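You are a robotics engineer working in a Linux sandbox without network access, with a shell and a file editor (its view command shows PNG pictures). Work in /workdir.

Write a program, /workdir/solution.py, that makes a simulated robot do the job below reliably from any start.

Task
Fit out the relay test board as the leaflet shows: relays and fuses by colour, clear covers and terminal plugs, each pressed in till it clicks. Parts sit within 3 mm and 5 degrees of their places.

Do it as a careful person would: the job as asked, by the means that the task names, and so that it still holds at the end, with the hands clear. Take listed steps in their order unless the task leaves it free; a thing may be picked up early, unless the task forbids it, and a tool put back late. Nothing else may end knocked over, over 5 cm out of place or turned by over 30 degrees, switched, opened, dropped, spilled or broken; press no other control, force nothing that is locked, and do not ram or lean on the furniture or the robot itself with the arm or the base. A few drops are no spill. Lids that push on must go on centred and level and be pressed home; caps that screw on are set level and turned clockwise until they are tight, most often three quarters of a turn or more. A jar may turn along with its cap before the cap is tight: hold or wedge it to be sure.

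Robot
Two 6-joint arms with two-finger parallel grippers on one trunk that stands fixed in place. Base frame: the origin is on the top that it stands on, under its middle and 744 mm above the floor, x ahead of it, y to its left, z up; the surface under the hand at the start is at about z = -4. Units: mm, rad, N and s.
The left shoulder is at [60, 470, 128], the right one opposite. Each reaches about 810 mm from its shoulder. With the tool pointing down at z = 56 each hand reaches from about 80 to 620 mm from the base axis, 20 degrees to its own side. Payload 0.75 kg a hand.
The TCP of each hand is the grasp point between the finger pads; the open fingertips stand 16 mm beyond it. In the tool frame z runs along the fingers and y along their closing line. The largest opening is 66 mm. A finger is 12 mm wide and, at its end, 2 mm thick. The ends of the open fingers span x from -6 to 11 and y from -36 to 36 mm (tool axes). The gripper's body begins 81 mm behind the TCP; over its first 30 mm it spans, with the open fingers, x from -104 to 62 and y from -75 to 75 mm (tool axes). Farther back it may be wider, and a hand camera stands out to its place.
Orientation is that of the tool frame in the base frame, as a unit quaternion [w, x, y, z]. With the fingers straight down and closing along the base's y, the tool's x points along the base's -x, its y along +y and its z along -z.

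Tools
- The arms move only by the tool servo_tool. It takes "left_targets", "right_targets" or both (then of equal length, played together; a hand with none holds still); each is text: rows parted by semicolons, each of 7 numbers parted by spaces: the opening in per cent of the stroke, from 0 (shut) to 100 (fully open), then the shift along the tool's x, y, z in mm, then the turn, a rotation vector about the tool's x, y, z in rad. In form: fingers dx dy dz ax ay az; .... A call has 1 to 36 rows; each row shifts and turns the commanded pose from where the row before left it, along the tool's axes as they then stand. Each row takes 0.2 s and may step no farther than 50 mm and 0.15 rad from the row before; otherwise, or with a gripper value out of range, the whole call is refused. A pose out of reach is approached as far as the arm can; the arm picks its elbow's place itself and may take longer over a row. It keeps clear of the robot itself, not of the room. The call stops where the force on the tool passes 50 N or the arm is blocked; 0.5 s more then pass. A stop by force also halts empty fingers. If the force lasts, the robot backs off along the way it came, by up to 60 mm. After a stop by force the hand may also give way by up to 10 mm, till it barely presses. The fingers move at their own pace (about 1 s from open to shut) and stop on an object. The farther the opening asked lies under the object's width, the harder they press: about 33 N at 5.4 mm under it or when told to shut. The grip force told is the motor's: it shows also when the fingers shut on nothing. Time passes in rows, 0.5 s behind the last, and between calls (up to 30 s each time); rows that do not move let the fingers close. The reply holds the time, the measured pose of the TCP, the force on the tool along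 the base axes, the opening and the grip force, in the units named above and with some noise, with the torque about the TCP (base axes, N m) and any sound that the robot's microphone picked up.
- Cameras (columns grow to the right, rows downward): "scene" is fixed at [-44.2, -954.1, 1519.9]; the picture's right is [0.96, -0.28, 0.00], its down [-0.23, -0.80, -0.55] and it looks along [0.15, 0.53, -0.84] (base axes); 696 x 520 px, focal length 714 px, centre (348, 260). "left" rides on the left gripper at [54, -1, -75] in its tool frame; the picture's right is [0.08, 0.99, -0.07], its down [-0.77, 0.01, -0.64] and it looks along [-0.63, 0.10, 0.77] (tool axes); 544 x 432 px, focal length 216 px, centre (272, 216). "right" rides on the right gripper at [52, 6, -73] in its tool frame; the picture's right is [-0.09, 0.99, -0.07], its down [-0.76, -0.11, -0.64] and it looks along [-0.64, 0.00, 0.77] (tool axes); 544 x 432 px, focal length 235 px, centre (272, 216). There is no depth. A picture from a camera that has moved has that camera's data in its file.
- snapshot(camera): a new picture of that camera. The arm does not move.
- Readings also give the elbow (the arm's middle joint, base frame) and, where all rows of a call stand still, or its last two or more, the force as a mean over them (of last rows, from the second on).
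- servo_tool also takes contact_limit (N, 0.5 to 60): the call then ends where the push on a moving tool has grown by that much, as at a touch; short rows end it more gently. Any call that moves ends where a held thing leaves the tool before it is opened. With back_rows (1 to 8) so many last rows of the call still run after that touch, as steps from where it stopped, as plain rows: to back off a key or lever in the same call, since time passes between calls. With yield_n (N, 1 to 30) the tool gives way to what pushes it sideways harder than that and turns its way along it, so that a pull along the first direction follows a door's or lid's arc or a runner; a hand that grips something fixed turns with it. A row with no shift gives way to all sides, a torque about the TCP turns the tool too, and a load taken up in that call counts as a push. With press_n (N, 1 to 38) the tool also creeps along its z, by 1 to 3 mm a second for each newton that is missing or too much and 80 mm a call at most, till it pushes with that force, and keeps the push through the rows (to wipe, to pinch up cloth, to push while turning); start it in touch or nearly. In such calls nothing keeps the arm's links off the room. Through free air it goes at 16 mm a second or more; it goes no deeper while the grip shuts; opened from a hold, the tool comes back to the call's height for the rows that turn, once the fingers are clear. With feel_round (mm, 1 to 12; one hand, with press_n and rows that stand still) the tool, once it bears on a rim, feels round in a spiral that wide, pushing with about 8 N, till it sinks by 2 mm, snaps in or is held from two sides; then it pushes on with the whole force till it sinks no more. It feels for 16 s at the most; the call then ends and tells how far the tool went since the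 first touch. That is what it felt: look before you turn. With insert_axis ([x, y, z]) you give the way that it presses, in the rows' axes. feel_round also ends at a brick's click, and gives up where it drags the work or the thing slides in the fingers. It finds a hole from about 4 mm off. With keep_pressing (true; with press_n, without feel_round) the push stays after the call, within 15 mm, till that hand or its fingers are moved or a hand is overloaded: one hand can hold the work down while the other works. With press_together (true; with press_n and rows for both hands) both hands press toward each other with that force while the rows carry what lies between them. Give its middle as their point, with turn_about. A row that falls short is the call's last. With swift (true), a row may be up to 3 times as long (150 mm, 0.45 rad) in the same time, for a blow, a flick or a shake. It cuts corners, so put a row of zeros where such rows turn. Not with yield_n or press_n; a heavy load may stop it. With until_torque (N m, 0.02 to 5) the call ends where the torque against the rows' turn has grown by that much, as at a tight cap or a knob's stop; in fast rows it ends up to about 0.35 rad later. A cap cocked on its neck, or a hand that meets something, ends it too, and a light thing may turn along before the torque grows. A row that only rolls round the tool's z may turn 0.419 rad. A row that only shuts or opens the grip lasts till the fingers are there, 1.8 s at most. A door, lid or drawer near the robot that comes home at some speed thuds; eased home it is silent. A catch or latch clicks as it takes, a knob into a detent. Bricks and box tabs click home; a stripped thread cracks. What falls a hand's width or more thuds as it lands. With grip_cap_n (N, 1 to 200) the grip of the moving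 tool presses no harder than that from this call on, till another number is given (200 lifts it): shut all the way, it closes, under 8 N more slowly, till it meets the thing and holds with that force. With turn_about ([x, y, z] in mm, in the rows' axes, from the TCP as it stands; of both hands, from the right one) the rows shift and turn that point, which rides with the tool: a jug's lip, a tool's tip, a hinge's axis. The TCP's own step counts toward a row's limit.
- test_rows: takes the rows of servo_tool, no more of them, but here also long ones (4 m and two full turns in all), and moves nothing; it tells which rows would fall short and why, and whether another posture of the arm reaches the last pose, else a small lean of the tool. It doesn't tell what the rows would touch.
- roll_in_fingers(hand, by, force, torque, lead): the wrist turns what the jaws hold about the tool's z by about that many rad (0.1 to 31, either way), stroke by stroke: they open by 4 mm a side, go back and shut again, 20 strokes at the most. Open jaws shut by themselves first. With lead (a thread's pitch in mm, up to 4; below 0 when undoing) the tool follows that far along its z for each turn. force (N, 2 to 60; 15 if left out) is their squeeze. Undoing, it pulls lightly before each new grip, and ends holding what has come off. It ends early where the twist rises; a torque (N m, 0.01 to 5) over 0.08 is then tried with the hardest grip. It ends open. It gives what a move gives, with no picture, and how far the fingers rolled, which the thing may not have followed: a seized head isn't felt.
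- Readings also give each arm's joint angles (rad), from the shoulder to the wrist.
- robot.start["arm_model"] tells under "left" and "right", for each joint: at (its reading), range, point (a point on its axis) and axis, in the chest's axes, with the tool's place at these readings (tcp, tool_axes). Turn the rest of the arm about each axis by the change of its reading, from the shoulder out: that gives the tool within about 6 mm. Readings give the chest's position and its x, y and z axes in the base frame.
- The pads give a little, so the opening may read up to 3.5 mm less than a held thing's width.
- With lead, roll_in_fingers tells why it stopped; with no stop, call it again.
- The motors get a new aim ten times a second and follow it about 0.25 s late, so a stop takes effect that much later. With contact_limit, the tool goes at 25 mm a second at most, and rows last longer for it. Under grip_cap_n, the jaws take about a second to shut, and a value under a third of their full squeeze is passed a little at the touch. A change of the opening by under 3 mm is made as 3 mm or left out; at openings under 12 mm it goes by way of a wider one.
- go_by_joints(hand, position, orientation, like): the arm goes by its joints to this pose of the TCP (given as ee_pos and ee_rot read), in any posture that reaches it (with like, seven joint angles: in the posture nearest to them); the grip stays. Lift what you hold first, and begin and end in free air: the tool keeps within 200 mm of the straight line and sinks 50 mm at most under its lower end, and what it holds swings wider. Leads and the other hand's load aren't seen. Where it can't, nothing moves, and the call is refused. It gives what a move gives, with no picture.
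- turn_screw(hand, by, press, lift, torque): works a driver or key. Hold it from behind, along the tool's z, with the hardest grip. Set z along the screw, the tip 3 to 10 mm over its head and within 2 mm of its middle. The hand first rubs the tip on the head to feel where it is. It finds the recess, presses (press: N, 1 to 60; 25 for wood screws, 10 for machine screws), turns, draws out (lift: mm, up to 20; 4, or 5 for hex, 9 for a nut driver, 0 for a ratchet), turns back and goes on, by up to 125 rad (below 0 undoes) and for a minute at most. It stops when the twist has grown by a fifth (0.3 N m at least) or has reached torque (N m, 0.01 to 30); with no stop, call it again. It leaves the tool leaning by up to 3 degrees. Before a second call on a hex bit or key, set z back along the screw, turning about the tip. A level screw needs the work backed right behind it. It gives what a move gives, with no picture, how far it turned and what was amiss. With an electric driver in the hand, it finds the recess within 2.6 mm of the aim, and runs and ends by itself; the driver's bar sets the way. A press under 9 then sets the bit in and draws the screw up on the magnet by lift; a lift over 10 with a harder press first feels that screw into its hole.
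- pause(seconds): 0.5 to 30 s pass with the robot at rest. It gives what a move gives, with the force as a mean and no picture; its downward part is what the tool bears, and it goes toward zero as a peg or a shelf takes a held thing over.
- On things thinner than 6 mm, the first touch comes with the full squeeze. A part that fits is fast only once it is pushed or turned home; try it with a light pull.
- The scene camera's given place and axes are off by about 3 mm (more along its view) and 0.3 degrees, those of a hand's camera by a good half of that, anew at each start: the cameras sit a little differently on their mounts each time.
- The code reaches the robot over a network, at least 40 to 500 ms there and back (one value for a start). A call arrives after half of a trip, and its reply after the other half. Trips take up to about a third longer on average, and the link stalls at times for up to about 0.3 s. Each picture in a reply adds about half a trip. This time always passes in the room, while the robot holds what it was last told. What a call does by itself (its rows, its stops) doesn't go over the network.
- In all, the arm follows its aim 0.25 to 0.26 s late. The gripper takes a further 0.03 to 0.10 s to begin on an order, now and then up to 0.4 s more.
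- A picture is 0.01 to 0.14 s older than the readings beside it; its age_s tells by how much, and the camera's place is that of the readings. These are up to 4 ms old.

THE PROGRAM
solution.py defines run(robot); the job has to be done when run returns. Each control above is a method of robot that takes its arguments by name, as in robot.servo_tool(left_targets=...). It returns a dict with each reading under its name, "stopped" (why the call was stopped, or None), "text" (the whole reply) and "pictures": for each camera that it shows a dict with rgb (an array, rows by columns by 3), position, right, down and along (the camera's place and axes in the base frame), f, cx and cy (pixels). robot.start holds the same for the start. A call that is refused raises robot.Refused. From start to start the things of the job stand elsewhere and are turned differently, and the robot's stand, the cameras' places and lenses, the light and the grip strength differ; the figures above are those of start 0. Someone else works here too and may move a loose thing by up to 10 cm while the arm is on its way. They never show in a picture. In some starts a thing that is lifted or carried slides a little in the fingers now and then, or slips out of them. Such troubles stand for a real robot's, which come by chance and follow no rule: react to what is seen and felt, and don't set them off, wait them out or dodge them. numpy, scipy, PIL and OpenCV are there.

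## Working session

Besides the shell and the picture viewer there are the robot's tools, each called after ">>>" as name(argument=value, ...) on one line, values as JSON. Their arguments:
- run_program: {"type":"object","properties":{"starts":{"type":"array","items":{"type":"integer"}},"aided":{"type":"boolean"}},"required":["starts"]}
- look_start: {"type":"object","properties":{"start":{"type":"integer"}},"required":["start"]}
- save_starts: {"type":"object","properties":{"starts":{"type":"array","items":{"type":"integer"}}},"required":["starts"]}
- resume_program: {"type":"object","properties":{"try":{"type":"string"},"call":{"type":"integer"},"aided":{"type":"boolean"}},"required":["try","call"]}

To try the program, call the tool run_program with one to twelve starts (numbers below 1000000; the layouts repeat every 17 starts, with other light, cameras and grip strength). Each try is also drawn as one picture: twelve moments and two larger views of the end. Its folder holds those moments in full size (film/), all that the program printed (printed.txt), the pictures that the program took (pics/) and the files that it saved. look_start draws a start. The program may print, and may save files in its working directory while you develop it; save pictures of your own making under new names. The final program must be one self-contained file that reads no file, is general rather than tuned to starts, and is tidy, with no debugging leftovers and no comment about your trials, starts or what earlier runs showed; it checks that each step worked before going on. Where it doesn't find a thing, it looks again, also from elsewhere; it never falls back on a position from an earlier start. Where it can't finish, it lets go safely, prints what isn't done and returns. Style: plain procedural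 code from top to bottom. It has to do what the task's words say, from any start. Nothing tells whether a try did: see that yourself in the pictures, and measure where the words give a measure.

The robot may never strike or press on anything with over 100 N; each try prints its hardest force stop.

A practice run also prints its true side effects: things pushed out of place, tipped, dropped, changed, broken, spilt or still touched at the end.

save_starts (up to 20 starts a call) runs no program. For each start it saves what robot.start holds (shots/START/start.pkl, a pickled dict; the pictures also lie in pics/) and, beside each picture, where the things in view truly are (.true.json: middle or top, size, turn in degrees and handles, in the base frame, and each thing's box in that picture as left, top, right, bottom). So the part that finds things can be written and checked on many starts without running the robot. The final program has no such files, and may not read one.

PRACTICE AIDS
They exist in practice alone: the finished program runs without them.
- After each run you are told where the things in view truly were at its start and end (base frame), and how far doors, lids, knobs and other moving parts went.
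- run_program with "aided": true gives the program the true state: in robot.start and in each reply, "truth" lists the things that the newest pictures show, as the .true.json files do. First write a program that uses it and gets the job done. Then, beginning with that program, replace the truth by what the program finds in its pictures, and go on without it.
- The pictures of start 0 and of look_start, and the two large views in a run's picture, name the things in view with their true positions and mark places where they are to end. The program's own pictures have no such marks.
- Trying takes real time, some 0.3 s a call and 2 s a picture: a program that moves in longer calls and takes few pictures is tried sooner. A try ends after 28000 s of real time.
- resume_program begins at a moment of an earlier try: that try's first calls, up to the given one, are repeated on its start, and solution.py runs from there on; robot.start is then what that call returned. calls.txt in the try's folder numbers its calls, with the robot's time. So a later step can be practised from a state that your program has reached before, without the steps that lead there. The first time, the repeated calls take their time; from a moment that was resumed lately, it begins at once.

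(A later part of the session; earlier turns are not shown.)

```bash
cd /workdir && cat src/d_vision.py src/e_board.py
```

```text
# ---------------------------------------------------------------- pictures

FINE = 2
TONES = np.array([[1, 1, 1], [2.1, -2.1, 0], [1.2, 1.2, -2.4]], np.float32).T / 3
COLOURS = np.array(list(PAINT.values()), np.float32)
PLAN = {"rgb": np.zeros((260, 150)), "f": 2000.0, "centre": np.array([75, 130]), "fingers": [],
        "pose": frame((300, 0, 10000), np.diag([1.0, -1.0, -1.0]))}
CELLS = np.dstack([*np.meshgrid(300 + 5.0 * np.arange(-75, 75), -5.0 * np.arange(-130, 130)), PLAN["rgb"]])


def tone(rgb):
    """Log brightness, red against green, and yellow against blue."""
    return np.log(np.maximum(rgb, 0) + np.float32(0.06)) @ TONES


def view_of(picture, tints):
    axes = Rotation.from_matrix(np.array([picture[k] for k in ("right", "down", "along")]).T).as_matrix()
    return {"rgb": picture["rgb"].astype(np.float32) / tints["white"], "bench": tints["bench"], "f": picture["f"],
            "centre": np.array([picture["cx"], picture["cy"]]) - 0.5,
            "pose": frame(picture["position"], axes), "fingers": []}


def pixels(view, points):
    """Where points given in the camera's frame show."""
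    return view["f"] * points[..., :2] / np.maximum(points[..., 2:], 1) + view["centre"]


def project(view, points):
    return pixels(view, carry(inverse(view["pose"]), points))


def ray_to_height(view, pixel, z):
    ray = view["pose"][:3, :3] @ np.r_[(pixel - view["centre"]) / view["f"], 1]
    return view["pose"][:3, 3] + ray * (z - view["pose"][2, 3]) / min(ray[2], -1e-3)


def sample(image, at, border=cv2.BORDER_REPLICATE):
    at = at.astype(np.float32)
    return cv2.remap(image, at[..., 0], at[..., 1], cv2.INTER_LINEAR, borderMode=border)


def from_above(view, image, z):
    """An image of this view, laid onto the plan of the bench at height z."""
    return sample(image, project(view, CELLS + (0, 0, z)).clip(-9, 9999), cv2.BORDER_CONSTANT)


def tints_of(picture):
    """The colour that a camera gives to bright, plain things, and the hue that it gives to the bench."""
    rgb = cv2.blur(picture["rgb"], (5, 5)).reshape(-1, 3)[::7].astype(np.float32)
    plain = rgb[rgb.min(1) > 0.62 * rgb.max(1)]
    low, high = np.percentile(plain.sum(1), [84, 96])
    tints = {"white": plain[(plain.sum(1) >= low) & (plain.sum(1) <= high)].mean(0), "bench": None}
    view = view_of(picture, tints)
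    hues = tone(from_above(view, view["rgb"], 0))[50:-50, 25:-35, 1:]
    return dict(tints, bench=np.median(hues[np.linalg.norm(hues, axis=2) > 0.16], 0))


def window(view, point, radius):
    """The part of a view that shows everything within this distance of a point."""
    paint_maps(view)
    at = project(view, point + radius * np.vstack([np.eye(3), -np.eye(3)]))
    low = np.clip(at.min(0) - 10, 0, np.array(view["rgb"].shape[1::-1]) - 20).astype(int)
    high = np.maximum(at.max(0) + 10, low + 20).astype(int)
    cut = np.s_[low[1]:high[1], low[0]:high[0]]
    return dict(view, rgb=view["rgb"][cut].copy(), maps=view["maps"][(..., *cut)], hidden=view["hidden"][cut],
                centre=view["centre"] - low, fingers=view["fingers"] if view["hidden"][cut].any() else [])


def in_front(polygon):
    """The part of a polygon that lies before the lens."""
    depth, kept = polygon[:, 2] - 6, []
    for i in range(len(polygon)):
        if depth[i - 1] * depth[i] < 0:
            kept.append(polygon[i - 1] + (polygon[i] - polygon[i - 1]) * depth[i - 1] / (depth[i - 1] - depth[i]))
        if depth[i] >= 0:
            kept.append(polygon[i])
    return np.array(kept)


def draw(view, things, fine=FINE):
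    """Which face of the (mesh, pose) pairs shows at each pixel, with the faces' planes, paints and normals."""
    height, width = np.array(view["rgb"].shape[:2]) * fine
    shown = np.full((height, width), -1, np.int16)
    nearness = np.zeros((height, width), np.float32)
    across = (((np.arange(width) + 0.5) / fine - 0.5 - view["centre"][0]) / view["f"]).astype(np.float32)
    down = (((np.arange(height) + 0.5) / fine - 0.5 - view["centre"][1]) / view["f"]).astype(np.float32)
    planes, base = [], 0
    for shape, pose in things:
        local = inverse(view["pose"]) @ pose
        corners, normals = carry(local, shape["corners"]), shape["normals"] @ local[:3, :3].T
        reach = np.sum(normals * corners[shape["first"]], 1)
        planes.append((normals / np.minimum(reach, -1e-3)[:, None]).astype(np.float32))
        for face in np.flatnonzero(reach < -1e-3):
            polygon = corners[shape["first"][face]:][:shape["counts"][face]]
            if polygon[:, 2].min() < 6:
                polygon = in_front(polygon)
                if len(polygon) < 3:
                    continue
            outline = (pixels(view, polygon) + 0.5) * fine - 0.5
            x0, y0 = np.maximum(outline.min(0), 0).astype(int)
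            x1, y1 = np.minimum(outline.max(0) + 2, (width, height)).astype(int)
            if x1 <= x0 or y1 <= y0:
                continue
            mask = np.zeros((y1 - y0, x1 - x0), np.uint8)
            cv2.fillConvexPoly(mask, np.round((outline - (x0, y0)) * 8).astype(np.int32), 1, shift=3)
            a, b, c = planes[-1][face]
            near = (a * across[x0:x1] + c + b * down[y0:y1, None]) * mask
            nearer = near > nearness[y0:y1, x0:x1]
            np.copyto(nearness[y0:y1, x0:x1], near, where=nearer)
            shown[y0:y1, x0:x1][nearer] = base + face
        base += len(normals)
    paints = np.concatenate([shape["paint"] for shape, _ in things] + [[-1]])
    normals = np.vstack([shape["normals"] @ pose[:3, :3].T for shape, pose in things] + [np.zeros(3)])
    return shown, np.vstack(planes + [np.zeros(3)]), paints, normals


def shaded(paints, normals):
    return COLOURS[paints] * (0.72 + 0.36 * normals[:, 2:]).astype(np.float32)


def visible_edges(view, shape, pose, others):
    """Points along the shape's visible edges, with their outward normals in the picture and both sides' colours."""
    shown, planes, paints, normals = draw(view, [(shape, pose)] + list(others) + view["fingers"])
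    local = inverse(view["pose"]) @ pose
    corners = carry(local, shape["corners"])
    start, end = pixels(view, corners), pixels(view, corners[shape["following"]])
    length = np.linalg.norm(end - start, axis=1)
    facing = np.sum((shape["normals"] @ local[:3, :3].T)[shape["owner"]] * corners, 1) < 0
    usable = facing & (np.minimum(corners[:, 2], corners[shape["following"], 2]) > 10) & (length > 1.2)
    count = np.where(usable, np.clip(np.round(length / 4), 1, 40), 0).astype(int)
    edge = np.repeat(np.arange(len(count)), count)
    part = ((np.arange(len(edge)) - (np.cumsum(count) - count)[edge] + 0.5) / count[edge])[:, None]
    points = shape["corners"][edge] * (1 - part) + shape["corners"][shape["following"][edge]] * part
    seen = carry(local, points)
    at, outward = pixels(view, seen), unit(end - start)[edge][:, ::-1] * (-1, 1)
    keep = np.all((at > 4) & (at < np.array(view["rgb"].shape[1::-1]) - 5), 1)
    sides = []
    for offset in (-0.8, 0.8):
        spot = np.round((at + offset * outward + 0.5) * FINE - 0.5).astype(int) * keep[:, None]
        sides.append(shown[spot[:, 1], spot[:, 0]])
    inner, outer = sides
    beyond = np.sum(planes[outer] * seen, 1)
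    same_paint = paints[inner] == paints[outer]
    keep &= (inner == shape["owner"][edge]) | ((paints[inner] == shape["paint"][shape["owner"][edge]])
                                              & ~same_paint & (np.sum(planes[inner] * seen, 1) < 1.04)
                                              & (np.sum(normals[inner] * normals[shape["owner"][edge]], 1) > 0.7))
    keep &= (beyond < 1.002) & ~(same_paint & (np.sum(normals[inner] * normals[outer], 1) > 0.6))
    keep &= ~(same_paint & (paints[inner] >= PAINTS.index("clear")))
    colours = shaded(paints, normals)
    weight = np.minimum(length[edge] / count[edge], 4) / 4 * np.where(same_paint & (beyond > 0.998), 0.5, 1)
    return {"points": points[keep], "at": at[keep], "outward": outward[keep], "weight": weight[keep],
            "inner": colours[inner[keep]], "outer": colours[outer[keep]], "open": outer[keep] < 0,
            "paint": paints[inner[keep]], "beside": paints[outer[keep]], "edge": edge[keep], "part": part[keep]}


def likeness(tones, colours, slack=1.0):
    miss = (tones - tone(colours)) / (np.array([0.6, 0.26, 0.3], np.float32) * slack)
    return np.exp(-0.5 * np.sum(miss * miss, -1))


def edge_candidates(view, edges, reach):
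    """For each edge point, the offsets along its normal at which such an edge shows, and how clearly."""
    steps = np.arange(-2 * reach - 4, 2 * reach + 5) / 2
    line = edges["at"][:, None] + steps[:, None] * edges["outward"][:, None]
    along = edges["outward"][:, None, ::-1] * (1, -1)
    rgb = sum(sample(view["rgb"], line + along * tap) for tap in (-1.3, 0, 1.3)) / 3
    tones = tone(rgb)
    change = (rgb[:, 5:-3] - rgb[:, 3:-5]) / np.sqrt(rgb[:, 4:-4].mean(2, keepdims=True) + 0.05)
    strength = np.linalg.norm(change, axis=2)
    inner, outer = edges["inner"][:, None], edges["outer"][:, None]
    glossy = edges["beside"] == PAINTS.index("laminate")
    unknown = (edges["open"] | glossy)[:, None]
    expected = np.where(unknown[..., None], rgb[:, 8:] - inner, outer - inner)
    agrees = np.sum(unit(change) * unit(expected), 2)
    sure = np.linalg.norm(expected, axis=2) > 0.2 * np.linalg.norm(inner, axis=2)
    sure &= (edges["paint"] != edges["beside"])[:, None]
    match = np.where(sure, np.clip(0.4 + agrees, 0.03, 1), 0.8)
    match *= 0.1 + 0.9 * likeness(tones[:, 1:-7], inner, 1.3)
    match *= np.where(unknown, 1, 0.25 + 0.75 * likeness(tones[:, 7:-1], outer, 1.3))
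    clear = edges["paint"] == PAINTS.index("clear")
    strength[clear] = np.maximum(change[clear] @ np.float32([-1.6, -0.9, 2.5]), 0)
    match[clear] = 1
    before, here, after = strength[:, :-2], strength[:, 1:-1], strength[:, 2:]
    merit = (here > before) * (here >= after) * match[:, 1:-1] * here ** 2 / (here ** 2 + 0.07 ** 2)
    merit *= np.sqrt(here / ((strength * (match > 0.2)).max(1, keepdims=True) + 1e-3)).clip(0, 1)
    offset = steps[5:-5] + 0.25 * (after - before) / np.maximum(2 * here - before - after, 1e-6)
    best = np.argsort(-merit, 1)[:, :4]
    return np.take_along_axis(offset, best, 1).clip(-reach, reach), np.take_along_axis(merit, best, 1)


def settle_edges(view, edges, offsets, merits, pose, prior, firmness, widths):
    """Moves the pose till its edges lie on the candidates; gives pose, support and information."""
    axes = view["pose"][:3, :3]
    for width in widths:
        arms = edges["points"] @ pose[:3, :3].T
        seen = (arms + pose[:3, 3] - view["pose"][:3, 3]) @ axes
        miss = offsets - np.sum((pixels(view, seen) - edges["at"]) * edges["outward"], 1)[:, None]
        pull = merits * np.exp(-0.5 * (miss / width) ** 2)
        total = pull.sum(1)
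        slope = np.c_[edges["outward"], -np.sum(edges["outward"] * seen[:, :2], 1) / seen[:, 2]]
        slope = (slope * view["f"] / seen[:, 2:]) @ axes.T
        jacobian = np.c_[slope, np.cross(arms, slope)]
        weight = edges["weight"] * total / (total + 0.2) / max(width, 0.9) ** 2
        information = jacobian.T @ (jacobian * weight[:, None])
        push = jacobian.T @ (weight * np.sum(pull * miss, 1) / (total + 1e-9)) + firmness @ gap(pose, prior)
        pose = nudged(pose, np.linalg.solve(information + firmness, push))
    edges["hit"] = (merits * np.exp(-0.5 * (miss / 0.9) ** 2)).max(1)
    edges["aim"] = np.sum(pull * offsets, 1) / (total + 1e-9)
    return pose, float(edges["hit"] @ edges["weight"]), information


def fit(view, shape, prior, firmness, others=(), start=None, reaches=(7, 3)):
    """Fits a shape's edges to the picture. Quality is the share of its outline that the picture bears out."""
    pose = prior if start is None else start
    for reach in reaches:
        edges = visible_edges(view, shape, pose, others)
        if len(edges["at"]) < 12:
            return {"pose": pose, "quality": 0.0, "support": 0.0, "information": np.zeros((6, 6))}
        offsets, merits = edge_candidates(view, edges, reach)
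        stride = 0.55 * reach * np.median(carry(inverse(view["pose"]) @ pose, edges["points"])[:, 2]) / view["f"]
        shifts = [(0, 0)] + ([] if reach < 5 else list(circle(0, 0, stride, 6)))
        widths = np.geomspace(max(0.33 * reach, 1.2), 0.7, 9)
        trials = [settle_edges(view, edges, offsets, merits, frame(view["pose"][:3, :2] @ shift) @ pose,
                               prior, firmness, widths) for shift in shifts]
        pose, support, information = max(trials, key=lambda t: t[1] - 0.5 * gap(t[0], prior) @ firmness @ gap(t[0], prior))
    return {"pose": pose, "quality": support / edges["weight"].sum(), "support": support,
            "information": information, "edges": edges}


def paint_maps(view):
    """How much each pixel looks like each paint; pixels behind the fingers are undecided."""
    if "maps" not in view:
        tones = tone(cv2.GaussianBlur(view["rgb"], (0, 0), 0.8))
        view["maps"] = np.array([likeness(tones, 0.85 * colour, 1.2) for colour in COLOURS])
        (red, yellow), (bench_red, bench_yellow) = tones.transpose(2, 0, 1)[1:], view["bench"]
        plain = np.interp(red, [bench_red, 0], [bench_yellow, -0.03])
        view["maps"][PAINTS.index("clear")] = np.clip((yellow - plain - 0.03) / 0.08, 0, 1) * (
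            (yellow < 0.42) & (red > 0.85 * bench_red) & (red < 0.06 + 0.4 * yellow))
        view["hidden"] = np.zeros(tones.shape[:2], bool)
        if view["fingers"]:
            view["hidden"] = draw(view, view["fingers"], 1)[0] >= 0
        view["maps"][:, view["hidden"]] = 0.25
    return view["maps"]


def slide(view, shape, pose, reach):
    """Slides a shape across the picture to where its colours match best; gives the pose and the match."""
    maps = paint_maps(view)
    shown, _, paints, _ = draw(view, [(shape, pose)], 1)
    inside = (shown >= 0).astype(np.uint8)
    rows, columns = np.nonzero(cv2.dilate(inside, np.ones((7, 7), np.uint8)))
    if inside.sum() < 20:
        return pose, 0.0
    chosen = np.random.default_rng(0).permutation(len(rows))[:500]
    rows, columns = rows[chosen], columns[chosen]
    paint = paints[shown[rows, columns]]
    counts = np.bincount(paint[paint >= 0], minlength=len(PAINTS))
    weight = np.where(paint >= 0, 1 / np.sqrt(counts[paint] + 10), 0)
    weight = np.where(paint >= 0, weight / weight.sum(), -0.3 / max(np.sum(paint < 0), 1))
    paint = np.where(paint >= 0, paint, counts.argmax())
    best = np.zeros(2, int)
    for stride, span in ((3, int(reach / 3) + 1), (1, 2)):
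        shifts = best + stride * np.mgrid[-span:span + 1, -span:span + 1].reshape(2, -1).T
        scores = maps[paint, (rows + shifts[:, 1:]).clip(0, maps.shape[1] - 1),
                      (columns + shifts[:, :1]).clip(0, maps.shape[2] - 1)] @ weight
        best = shifts[scores.argmax()]
    middle = carry(pose, shape["corners"].mean(0))
    return frame(ray_to_height(view, project(view, middle) + best, middle[2]) - middle) @ pose, float(scores.max())


# ---------------------------------------------------------------- the cameras and the board

def fingers_at(pose, width):
    return [(mesh(blade_faces(width) + knuckle_faces(width)), pose)]


def mount_camera(arm):
    """Finds where the hand's camera truly sits, from how it sees the fingers."""
    picture = arm["robot"].start["pictures"][arm["side"]]
    arm["tints"] = tints_of(picture)
    view = view_of(picture, arm["tints"])
    view["pose"] = inverse(arm["pose"]) @ view["pose"]
    blades, knuckles = mesh(blade_faces(arm["width"])), [(mesh(knuckle_faces(arm["width"])), np.eye(4))]
    fits = [fit(view, blades, np.eye(4), spread(2.5, 0.01), knuckles, frame((x, 0, 0)), (9, 5, 3)) for x in (-3, 0, 3)]
    best = max(fits, key=quality_of)
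    arm["eye"] = inverse(best["pose"]) @ view["pose"] if best["quality"] > 0.55 else view["pose"]


def located(arm, view):
    """The view, placed by what is known of the arm's errors."""
    tool = true_pose(arm, view["joints"], arm["error"])
    return dict(view, pose=tool @ arm["eye"], fingers=fingers_at(tool, view["width"]))


def look(arm):
    picture = arm["robot"].snapshot(camera=arm["side"])["pictures"][arm["side"]]
    return located(arm, dict(view_of(picture, arm["tints"]), joints=arm["joints"], width=arm["width"]))


def quality_of(found):
    return found["quality"]


def score_of(found):
    return found["score"]


def search(view, shape, guesses, reach, firmness, keep=3):
    """Slides each guess to its best place, fits the most likely ones and gives the best fit."""
    slid = sorted((slide(view, shape, guess, reach) for guess in guesses), key=lambda result: -result[1])
    fits = []
    for pose, match in slid[:keep]:
        found = fit(view, shape, pose, firmness, reaches=(7, 4, 3))
        fits.append(dict(found, score=found["quality"] + match))
    return max(fits, key=score_of)


def track(view, shape, pose, reach, firmness):
    """The best fit near a known pose: by its edges alone, or after sliding it by its colours."""
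    slid, plain = search(view, shape, [pose], reach, firmness), fit(view, shape, pose, firmness, reaches=(6, 3))
    return max(slid, dict(plain, score=plain["quality"] + slid["score"] - slid["quality"]), key=score_of)


def spot_board(view, shape):
    """The board, wherever it lies between the arms and however it is turned."""
    maps = [from_above(view, image, 22) for image in paint_maps(view)]
    plan = dict(PLAN, maps=np.array([image - cv2.blur(image, (11, 11)) for image in maps]))
    slid = [slide(plan, shape, frame((300, 0, 15)) @ about("z", yaw), 36) for yaw in range(0, 360, 8)]
    fits = []
    for rough, _ in sorted(slid, key=lambda result: -result[1])[:3]:
        sight = rough[:3, 3] - view["pose"][:3, 3]
        guesses = [frame(sight * far) @ rough @ about("z", yaw) for far in (-0.08, 0, 0.08) for yaw in (-4, 0, 4)]
        fits.append(search(view, shape, guesses, 12, spread(20, 5), keep=2))
    best = max(fits, key=quality_of)["pose"]
    pitch = (CHANNELS[0] - CHANNELS[1]) * shape["size"]
    fits = [fit(view, shape, best @ frame((0, shift * pitch, 0)), spread(20, 5)) for shift in (-1, 0, 1)]
    return max(fits, key=lambda found: found["quality"] * found["support"])


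def calibrate(job):
    """Solves for the board's place, the size of things and the joints' errors from all sightings of the board."""
    arms = list(job["arms"].values())
    doubt = np.radians([0.4, 0.8, 1.2, 2.5, 2.5, 2.5, 0.01, 0.5, 0.6, 0.6, 0.6, 0.01])

    def misses(x):
        board, errors = frame(x[:3], about("z", x[3])), x[5:].reshape(2, 12)
        result = [(errors / doubt).ravel(), [(x[4] - 1) / 0.08, (x[2] - 15) / 10]]
        for arm, error in zip(arms, errors):
            for joints, seen, weight in arm["sightings"]:
                camera = true_pose(arm, joints, error) @ arm["eye"]
                result.append(weight @ gap(camera @ frame(seen[:3, 3] * x[4], seen), board))
        return np.concatenate(result)

    first = np.r_[job["board"][:3, 3], heading(job["board"]), job["size"], arms[0]["error"], arms[1]["error"]]
    x = least_squares(misses, first, loss="soft_l1", f_scale=2, x_scale="jac", max_nfev=25).x
    job["board"], job["size"] = frame(x[:3], about("z", x[3])), x[4]
    for arm, error in zip(arms, x[5:].reshape(2, 12)):
        arm["error"], arm["pose"] = error, true_pose(arm, arm["joints"], error)
    debug("calibrate", x[:5], np.degrees(x[5:11]), np.degrees(x[17:23]), np.abs(misses(x)[26:]).max())


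def note_sighting(job, arm, view, found):
    seen = inverse(view["pose"]) @ found["pose"]
    covariance = 4 * np.linalg.inv(found["information"] + 1e-3 * np.eye(6)) + np.linalg.inv(spread(0.6, 0.2))
    weight = np.linalg.inv(np.linalg.cholesky(covariance))
    arm["sightings"].append((view["joints"], frame(seen[:3, 3] / job["size"], seen), weight))
    job.setdefault("board", found["pose"])
    calibrate(job)
```

```bash
cd /workdir && cat src/f_parts.py src/g_plan.py
```

```text
# ---------------------------------------------------------------- finding the parts
# seat: x and z of a fitted part on the board. rims: how far above that its foot meets an edge.
# period: the turn after which it is the same again. sure: the score from which a sighting counts.
# grips: for fingers that close along its y and along its x, the tips' x and z and the width to clear.
# top: x and z of the point to press on. twins: the turns about y and z that leave its body's
# outline the same, made about the height "middle". A part is "astray" if it may lie any way up.

KINDS = {
    "relay": {"faces": relay_faces, "colours": ("blue", "yellow"), "seat": (38.6, 4.65), "rims": (6.5,),
              "period": 360, "sure": 0.85, "grips": ((-3.6, 19, 24.5), (-0.5, 20, 31)), "top": (0, 39.2),
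              "middle": 24, "twins": [(0, 0)]},
    "cover": {"faces": cover_faces, "colours": ("clear",), "seat": (38.6, 11.15), "rims": (33, 5.8),
              "period": 180, "sure": 1.15, "grips": ((0, 22, 33), (0, 22, 39)), "top": (0, 39.3),
              "middle": 19.65, "twins": [(0, 0), (90, 0), (180, 0), (270, 0)]},
    "fuse": {"faces": fuse_faces, "colours": ("blue", "red"), "seat": (-5.7, 2.4), "rims": (11.1,),
             "period": 180, "sure": 0.72, "grips": ((0, 19, 29), (0, 21, 9)), "top": (0, 32.2),
             "middle": 21.76, "twins": [(0, 0), (180, 0)]},
    "plug": {"faces": plug_faces, "colours": ("green",), "seat": (-44.6, 2.0), "rims": (15.3, 8.8),
             "period": 360, "sure": 0.97, "grips": ((1, 15, 24), (0, 19, 16.6)), "top": (2, 25.2),
             "middle": 16.84, "twins": list(product((0, 90, 180, 270), (0, 180)))}}


def grown(mask, by):
    return cv2.dilate(np.uint8(mask), np.ones((2 * by + 1,) * 2, np.uint8)) > 0


def bare_bench(view):
    """Where the view shows the bench itself."""
    hues, bench = tone(cv2.blur(view["rgb"], (3, 3)))[..., 1:], view["bench"]
    along = hues @ bench / (bench @ bench)
    return (along > 0.5) & (np.linalg.norm(hues - along[..., None] * bench, axis=2) < 0.3 * np.linalg.norm(bench) * along)


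def rests_of(shape):
    """The ways a part can rest on a flat top, upright first, each with its middle over the origin."""
    turns = [about("x", 0), about("y", 90), about("y", -90), about("x", 90), about("x", -90), about("x", 180)]
    corners = np.vstack([shape["corners"], np.zeros(3)])
    middle = (corners.min(0) + corners.max(0)) / 2
    return [frame(-np.r_[carry(turn, middle)[:2], carry(turn, corners)[:, 2].min()]) @ turn for turn in turns]


def centre_of(part):
    return up(KINDS[part["kind"]]["middle"] * part["shape"]["size"])


def middle_of(part):
    return (part["pose"] @ centre_of(part))[:3, 3]


def apart(one, other):
    return np.linalg.norm((middle_of(one) - middle_of(other))[:2])


def swivelled(part, turn):
    """The part's pose after a turn about its middle, given in the base's axes."""
    return frame(middle_of(part)) @ turn @ frame(-middle_of(part)) @ part["pose"]


def on_board(job, point):
    return np.all(np.abs(carry(inverse(job["board"]), point)[..., :2]) < np.array([69, 117]) * job["size"], -1)


def fixtures(job, board=None):
    """The board and what has been fitted to it, as (mesh, pose) pairs."""
    if "plate" not in job:
        return []
    board = job["board"] if board is None else board
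    return [(job["plate"], board)] + [(seat["shape"], board @ seat["place"]) for seat in job["seats"] if seat["done"]]


def paints_of(view, part):
    """The paint of the part at each pixel, or -1 where it doesn't show."""
    shown, _, paints, _ = draw(view, [(part["shape"], part["pose"])], 1)
    return np.where(view["hidden"], -1, paints[shown])


def share_in_view(view, part):
    at = project(view, carry(part["pose"], part["shape"]["corners"][ConvexHull(part["shape"]["corners"]).vertices]))
    return sample(np.float32(~view["hidden"]), at[None], cv2.BORDER_CONSTANT).mean()


def details_match(view, part):
    """How well a plug's screws and wire holes, or the paler patch of a cover's open side, bear out its pose."""
    paints, tones = paints_of(view, part), tone(view["rgb"])
    own = paints == PAINTS.index(part["colour"])
    if part["kind"] == "plug" and own.any():
        green = np.clip(tones[..., 1] / min(np.median(tones[own, 1]), -0.1), 0, 1)
        return 6 * np.sum(0.7 - green[(paints >= 0) & ~own]) / own.sum()
    if part["kind"] == "cover" and own.any():
        corners = part["shape"]["corners"][-4:]
        rim = np.linspace(corners, np.roll(corners, 1, 0), 10)[1:-1].reshape(-1, 3)
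        at = project(view, carry(part["pose"], np.array([0.7 * rim, 1.15 * rim])))
        inner, outer = sample(cv2.blur(tones[..., 2], (3, 3)), at)
        within = sample(np.float32(~grown(~own, 1)), at, cv2.BORDER_CONSTANT).min(0)
        return np.mean(within * np.clip((outer - inner) / 0.08, -1, 1))
    return 0.0


def best_turn(view, part, period, reach, firmness, keep):
    """The best fit of a part near its pose, however it is turned about the upright."""
    part = dict(part, score=-1.0)
    for yaws, span in ((range(0, period, 30), reach), (range(0, period, 90), 2), (range(15, period, 15), 2)):
        guesses = [swivelled(part, about("z", yaw)) for yaw in yaws]
        part = max(part, {**part, **search(view, part["shape"], guesses, span, firmness, keep)}, key=score_of)
        if part["quality"] < 0.1:
            break
    return part


def weighed(views, part, pose, firmness):
    """The part, fitted from this pose to each view in turn and scored by them all."""
    scores = []
    for view in views[::-1]:
        part = {**part, **track(view, part["shape"], pose, 4 * (len(views) - 1), firmness)}
        scores.append(part["score"] + details_match(view, part))
    return dict(part, score=np.mean(scores))


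def identify(job, views, point, kind, colour, astray, keep=3):
    """The part of this kind that the views show at a point, if any."""
    views, facts = [window(view, point, 55) for view in views], KINDS[kind]
    view, shape = views[0], job["shapes"][kind, colour]
    reach = (14 if kind == "cover" else 11) * view["f"] / np.linalg.norm(point - view["pose"][:3, 3])
    ground = job["board"][2, 3] + 8 if on_board(job, point) else job["floor"]
    firmness = spread((6, 6, 8), (10, 10, 12)) if astray else spread((6, 6, 3), (2, 2, 12))
    parts = []
    for rest in rests_of(shape)[:6 if astray else 1]:
        part = {"kind": kind, "colour": colour, "shape": shape, "pose": rest, "astray": astray, "seen": 1, "tried": []}
        height = middle_of(part)[2]
        part["pose"] = frame(ray_to_height(view, project(view, point), ground + height) - middle_of(part)) @ rest
        parts.append(best_turn(view, part, 360 if astray else facts["period"], reach, firmness, keep))
    best = max((weighed(views, part, part["pose"], firmness) for part in parts), key=score_of)
    twins = [best["pose"] @ centre_of(best) @ about("y", y) @ about("z", z) @ inverse(centre_of(best))
             for y, z in facts["twins"][1:] if astray or y == 0]
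    best = max([best] + [weighed(views, best, pose, firmness) for pose in twins], key=score_of)
    leans = [swivelled(best, frame(axes=rotation((x, y, 0)))) for x, y in circle(0, 0, 0.4, 6) if len(views) > 1]
    best = max([best] + [weighed(views, best, pose, firmness) for pose in leans], key=score_of)
    if best["score"] < facts["sure"] - 0.1 * astray or share_in_view(view, best) < 0.7:
        return None
    own = paints_of(view, best) == PAINTS.index(colour)
    colour = max(facts["colours"], key=lambda name: view["maps"][PAINTS.index(name)][own].sum())
    return dict(best, colour=colour, shape=job["shapes"][kind, colour])


def spot_parts(job, view, around, radius, kinds=tuple(KINDS), astray=False):
    """The loose parts that a view shows within this distance of a point, but for those that are known."""
    maps, level = paint_maps(view), job["floor"] + 24
    shown, _, paints, _ = draw(view, fixtures(job), 1)
    sight = unit(CELLS + (0, 0, level) - view["pose"][:3, 3])
    near = (np.linalg.norm(CELLS[..., :2] - around[:2], axis=2) < radius) & (sight[..., 2] < -0.6)
    explained = view["hidden"] | bare_bench(view)
    if job["parts"]:
        explained |= grown(draw(view, [(part["shape"], part["pose"]) for part in job["parts"]], 1)[0] >= 0, 4)
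    found = []
    for paint, colour in (("yellow",) * 2, ("red",) * 2, ("blue",) * 2, ("copper", "blue"), ("green",) * 2, ("clear",) * 2):
        suspects = [kind for kind in kinds if PAINTS.index(paint) in job["shapes"].get((kind, colour), {"paint": []})["paint"]]
        alike = [PAINTS.index(name) for name in (paint, "clear", "laminate" if paint == "green" else "copper")]
        fixed, tried = grown(np.isin(paints[shown], alike) if astray else shown >= 0, 3), ~near
        for _ in range((4 if astray else 9) * bool(suspects)):
            plan = from_above(view, maps[PAINTS.index(paint)] * ~(explained | fixed), level)
            plan = cv2.GaussianBlur(plan, (0, 0), 2.4 if paint == "clear" else 1) * ~tried
            if plan.max() < {"clear": 0.5, "green": 0.4, "copper": 0.3}.get(paint, 0.17):
                break
            point = CELLS[np.unravel_index(plan.argmax(), plan.shape)] + (0, 0, level)
            tried |= np.linalg.norm(CELLS[..., :2] - point[:2], axis=2) < 22
            parts = list(filter(None, (identify(job, [view], point, kind, colour, astray) for kind in suspects)))
            if parts:
                found.append(max(parts, key=score_of))
                explained |= grown(paints_of(view, found[-1]) >= 0, 1)
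    return found


def note_parts(job, sighted):
    """Puts sighted parts on the list, the best sighting of each."""
    for part in sorted(sighted, key=score_of, reverse=True):
        known = [other for other in job["parts"] if apart(part, other) < 20]
        if known:
            known[0]["seen"] += 1
        else:
            job["parts"].append(part)


def forget(job, part):
    job["parts"] = [other for other in job["parts"] if other is not part]


# ---------------------------------------------------------------- keeping clear of things

CELL = 2.0
CORNER = np.array([-77.5, -647.5])
SWAY = np.vstack([circle(0, 0, radius, 8) for radius in (0, 1.5, 3.5, 6)])
HEADROOM = 62


def survey_clutter(job, views):
    """Maps how tall things may stand: space is free wherever some view sees the bare bench through it."""
    levels = job["floor"] + np.arange(0, 240, 10)
    free, seen = np.zeros((len(levels), *CELLS.shape[:2]), bool), np.zeros(CELLS.shape[:2], bool)
    for view in views:
        paint_maps(view)
        bare = np.uint8(~grown(view["hidden"] | ~bare_bench(view), 1))
        seen |= from_above(view, np.uint8(~view["hidden"]), job["floor"]) > 0
        free |= np.array([from_above(view, bare, z) > 0 for z in levels])
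    heights = np.float32(10 * np.cumprod(~free, 0).sum(0) * seen)
    job["bare"] = ~grown(~free[0] | on_board(job, CELLS), 8)
    places = [project(PLAN, middle_of(part)).astype(int) for part in job["parts"]]
    for place in places:
        neighbours = [other for other in places if np.linalg.norm(place - other) < 25]
        for other in neighbours * (len(neighbours) > 2):
            cv2.line(heights, place, other, 0, 23)
    own_foot = (CELLS[..., 0] < 185) & (np.abs(CELLS[..., 1]) > 340)
    heights[grown(on_board(job, CELLS), 3) | own_foot] = 0
    heights = cv2.dilate(cv2.erode(heights, np.ones((3, 3))), cv2.getStructuringElement(cv2.MORPH_ELLIPSE, (9, 9)))
    job["clutter"] = job["floor"] - 7 + 1.05 * cv2.resize(heights[::-1], None, fx=5 / CELL, fy=5 / CELL)


def clear_ground(job, part):
    """Takes the clutter off the map where a close look has shown a part instead."""
    column, row = ((middle_of(part)[:2] - CORNER) / CELL).astype(int).clip(0, np.array(job["clutter"].shape[::-1]) - 1)
    if job["clutter"][row, column] > job["floor"] + 5:
        cv2.circle(job["clutter"], (column, row), int(55 / CELL), job["floor"] - 7, -1)


def relief(job, without=None):
    """The height of everything on the bench but one part."""
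    things = fixtures(job) + [(part["shape"], part["pose"]) for part in job["parts"] if part is not without]
    tops = []
    for shape, pose in things:
        corners = carry(pose, shape["corners"])
        upward = np.flatnonzero(shape["normals"] @ pose[2, :3] > 0.2)
        tops += [corners[shape["first"][face]:][:shape["counts"][face]] for face in upward]
    heights = np.full_like(job["clutter"], -99)
    for top in sorted(tops, key=lambda top: top[:, 2].max()):
        outline = np.round(((top[:, :2] - CORNER) / CELL - 0.5) * 8).astype(np.int32)
        cv2.fillConvexPoly(heights, outline, float(top[:, 2].max()), shift=3)
    return np.maximum(heights, job["clutter"])


def outline_of(faces, spacing):
    """Points along all edges of a shape."""
    lines = [np.linspace(a, b, int(np.linalg.norm(a - b) / spacing) + 2)
             for face, _ in faces for a, b in zip(face, np.roll(face, 1, 0))]
    return np.unique(np.vstack(lines).round(1), axis=0)


@lru_cache
def hand_outline(width):
    """The fingers, the rail, the camera, the bracket opposite it and the wrist."""
    body = [(-28, 28, 76, -108, -80), (30, 68, 15, -98, -66), (-106, -30, 24, -150, -106), (-38, 38, 38, -230, -108)]
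    faces = knuckle_faces(width) + [face for measures in body for face in box(*measures, "finger")]
    return np.vstack([outline_of(blade_faces(width), 5), outline_of(faces, 14)])


def risk(heights, arm, joints, width, load=np.zeros((0, 3))):
    """How close the arm, its hand and what it holds come to things: 0 when clear, over 40 when they touch."""
    tool, _, places = forward(arm, joints + arm["error"][:6])
    links = np.vstack([np.linspace(places[1], places[2], 14), np.linspace(places[2], places[4], 14)])
    links = (links[:, None] + [(0, 0, -35), (22, 22, -30), (22, -22, -30), (-22, 22, -30), (-22, -22, -30)]).reshape(-1, 3)
    points = np.vstack([carry(true_pose(arm, joints, arm["error"]), np.vstack([hand_outline(round(width)), load])), links])
    points = points[points[:, 2] < 260]
    cells = ((points[:, :2] + SWAY[:, None] - CORNER) / CELL).astype(int).clip(0, np.array(heights.shape[::-1]) - 1)
    depth = np.clip((heights[cells[..., 1], cells[..., 0]] - points[:, 2]) / 4, 0, 1)
    return depth.max(1, initial=0).reshape(4, 8).max(1) @ (30, 10, 4, 1) + 0.5 * depth.sum(1).mean()


def make_room(job, arm):
    """Parks the other arm, if it is out over the bench."""
    for other in job["arms"].values():
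        if other is not arm and not other.get("parked", True):
            park(job, other)


def route(heights, arm, target, load):
    """The joint readings on the way to a posture, raised by as much as it takes to stay clear."""
    ways = []
    for lift in (0, 0.06, 0.13, 0.25, 0.4, 0.6):
        stops = [joints - (0, lift * (forward(arm, joints)[0][2, 3] < 250), 0, 0, 0, 0) for joints in (arm["joints"], target)]
        stops = [arm["joints"], *stops, target] if lift else stops
        path = [joints for a, b in zip(stops, stops[1:]) for joints in swing(arm, a, b)]
        danger = sum(risk(heights, arm, joints, max(arm["width"], arm["opening"]), load) for joints in path[2:-2])
        ways.append((danger + 20 * lift, path))
        if danger < 1:
            break
    debug("travel", arm["side"], [round(way[0]) for way in ways])
    return min(ways, key=lambda way: way[0])[1]


def travel(job, arm, goal, load=np.zeros((0, 3))):
    """Swings the arm to a pose; false if it doesn't get there, or loses its load."""
    target = posture(arm, goal, 0.02)
    if target is None:
        return False
    make_room(job, arm)
    arm["parked"] = False
    for _ in range(2):
        through = send(arm, led(arm, route(relief(job) + 8, arm, target, load)), free=True)
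        if len(load) and not holding(arm):
            return False
        if through:
            return True
    return np.linalg.norm(gap(arm["pose"], goal)[:3]) < 12


def tool_at(place, yaw=0, pitch=0):
    return frame(place) @ about("z", yaw) @ about("y", pitch) @ DOWN


def park(job, arm):
    travel(job, arm, tool_at((200, 380 * arm["sign"], 275)))
    arm["parked"] = True


def viewpoints(job, arm, target, distance, yaws, pitch):
    """Clear poses from which the hand's camera sees a point beside the fingers, the best first."""
    heights, poses = relief(job) + 10, []
    across = np.cross(unit((target - arm["points"][0]) * (1, 1, 0)), (0, 0, 1))
    for farther, lean, (rank, yaw) in product((0, 40, 90, 150), (0, 12, -12, 24, 36), enumerate(yaws)):
        sight = carry(arm["eye"], (distance + farther) * unit(np.array([0, -0.42, 1])))
        pose = frame(target, rotation(across * np.radians(lean))) @ tool_at((0, 0, 0), yaw, pitch) @ frame(-sight)
        cost = farther / 10 + abs(lean) / 8 + 0.5 * max(rank - 1, 0)
        joints = posture(arm, pose) if sum(other < cost for other, _ in poses) < 12 else None
        if joints is not None:
            poses.append((cost + risk(heights, arm, joints, STROKE) + 0.1 * abs(joints[5] - arm["joints"][5]), pose))
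    return [pose for _, pose in sorted(poses, key=lambda choice: choice[0])]


def look_at(job, arm, target, distance, yaws, pitch=-10):
    arm["opening"] = STROKE
    make_room(job, arm)
    for pose in viewpoints(job, arm, target, distance, yaws, pitch):
        if clears_body(arm, pose):
            travel(job, arm, pose)
            break
    return look(arm)


# ---------------------------------------------------------------- choosing a grasp

PITCHES = (0, 12, -12, 22, -22, 32, -32, 45, -45, 90, -90, 135, -135, 180)


def hold_of(part, grasp):
    """The tool's pose in the part's frame, and the width that the fingers must clear."""
    yaw, pitch = grasp
    x, z, width = np.array(KINDS[part["kind"]]["grips"][yaw // 90 % 2]) * part["shape"]["size"]
    return tool_at((x, 0, z), yaw, pitch) @ frame(-TIP), width


def grasps_at(job, part, pose):
    """For each arm and grasp that can hold the part at this pose: its cost and the opening to use."""
    heights, choices = relief(job, part), {}
    for arm, grasp in product(job["arms"].values(), product((0, 90, 180, 270), PITCHES)):
        hold, width = hold_of(part, grasp)
        lean = tilt(pose @ hold @ DOWN)
        joints = posture(arm, pose @ hold) if lean < 56 else None
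        if joints is not None and posture(arm, up(HEADROOM) @ pose @ hold, 0.04) is not None:
            cost = (lean / 20) ** 2 + (0, 3, 1, 3)[grasp[0] // 90] + 60 * max(0.8 - joints[2], 0) ** 2
            choices[arm["side"], grasp] = min((cost + extra + risk(heights, arm, joints, width + spare), width + spare)
                                              for spare, extra in ((13, 0), (9, 1), (6, 4)))
    return choices


def cheapest(here, there):
    """The cost of the best grasp that works at both places, and that grasp."""
    return min(((here[key][0] + there[key][0], key) for key in here if key in there), default=(np.inf, None))


def resting_places(job, part):
    """Poses in which the part could be put down, to be taken afresh."""
    free = [*job["vacated"], *(CELLS[::6, ::6][job["bare"][::6, ::6]] + (0, 0, job["floor"] - 4))]
    others = [middle_of(other) for other in job["parts"] if other is not part]
    spots = []
    for spot in sorted(free, key=lambda spot: np.linalg.norm(spot - (middle_of(part) + job["board"][:3, 3]) / 2)):
        if len(spots) < 4 and 90 < spot[0] < 440 and all(np.linalg.norm((spot - other)[:2]) > 50 for other in others):
            if all(np.linalg.norm(spot - other) > 100 for other in spots):
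                spots.append(spot)
    rests = [rest for rest in rests_of(part["shape"]) if tilt(rest) < tilt(part["pose"]) - 45
             or rest[2, :3] @ part["pose"][2, :3] > 0.7]
    return [frame(spot) @ about("z", yaw) @ rest for rest in rests for spot in spots for yaw in range(0, 360, 45)]


def usable(job, part, key, pose):
    """Whether the robot agrees that this arm can hold the part there with this grasp."""
    make_room(job, job["arms"][key[0]])
    return clears_body(job["arms"][key[0]], pose @ hold_of(part, key[1])[0])


def cheapest_usable(job, part, here, there, goal):
    """Like cheapest, but strikes out the grasps that the robot can't take up."""
    while True:
        cost, key = cheapest(here, there)
        if key is not None and not usable(job, part, key, part["pose"]):
            del here[key]
        elif key is not None and not usable(job, part, key, goal):
            del there[key]
        else:
            return cost, key


def plan_move(job, part, seat):
    """Where to take a part next: straight to its seat, or else to a place from which that works better."""
    here = grasps_at(job, part, part["pose"])
    places = [seat["place"] @ about("z", yaw) for yaw in range(0, 360, KINDS[part["kind"]]["period"])]
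    ends = sorted(((grasps_at(job, part, job["board"] @ place), place) for place in places), key=lambda end: cheapest(here, end[0])[0])
    best = (np.inf, None)
    for there, place in ends:
        if cheapest(here, there)[0] < best[0]:
            best = min(best, (*cheapest_usable(job, part, here, there, job["board"] @ place), there, place, None), key=lambda move: move[0])
    for rest in resting_places(job, part):
        if best[0] < 45:
            break
        between = grasps_at(job, part, rest)
        onward = 20 + min(150 + tilt(rest), *(cheapest(between, there)[0] for there, _ in ends))
        if cheapest(here, between)[0] + onward < best[0]:
            cost, key = cheapest_usable(job, part, here, between, rest)
            best = min(best, (cost + onward, key, between, None, rest), key=lambda move: move[0])
    if best[1] is None:
        return None
    cost, key, there, place, rest = best
    debug("plan", cost, key, here[key], there[key], "seat" if rest is None else rest[:3, 3])
    return {"arm": job["arms"][key[0]], "grasp": key[1], "take": here[key][1], "leave": there[key][1],
            "place": place, "rest": rest}


def spare_place(job, part, move, origin):
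    """Where to put the held part down: as planned, else on the handiest free spot, else where it came from."""
    if move["rest"] is not None:
        return move["rest"]
    arm, heights, hold = move["arm"], relief(job), inverse(part["held"])
    choices = [(35, origin)]
    for number, rest in enumerate(resting_places(job, part)):
        joints = posture(arm, rest @ hold)
        if joints is not None and posture(arm, up(HEADROOM) @ rest @ hold) is not None:
            choices.append((risk(heights, arm, joints, move["take"]) + number // 8 + abs(joints[5] - arm["joints"][5]), rest))
    return next((rest for _, rest in sorted(choices, key=lambda choice: choice[0]) if clears_body(arm, rest @ hold)), origin)
```

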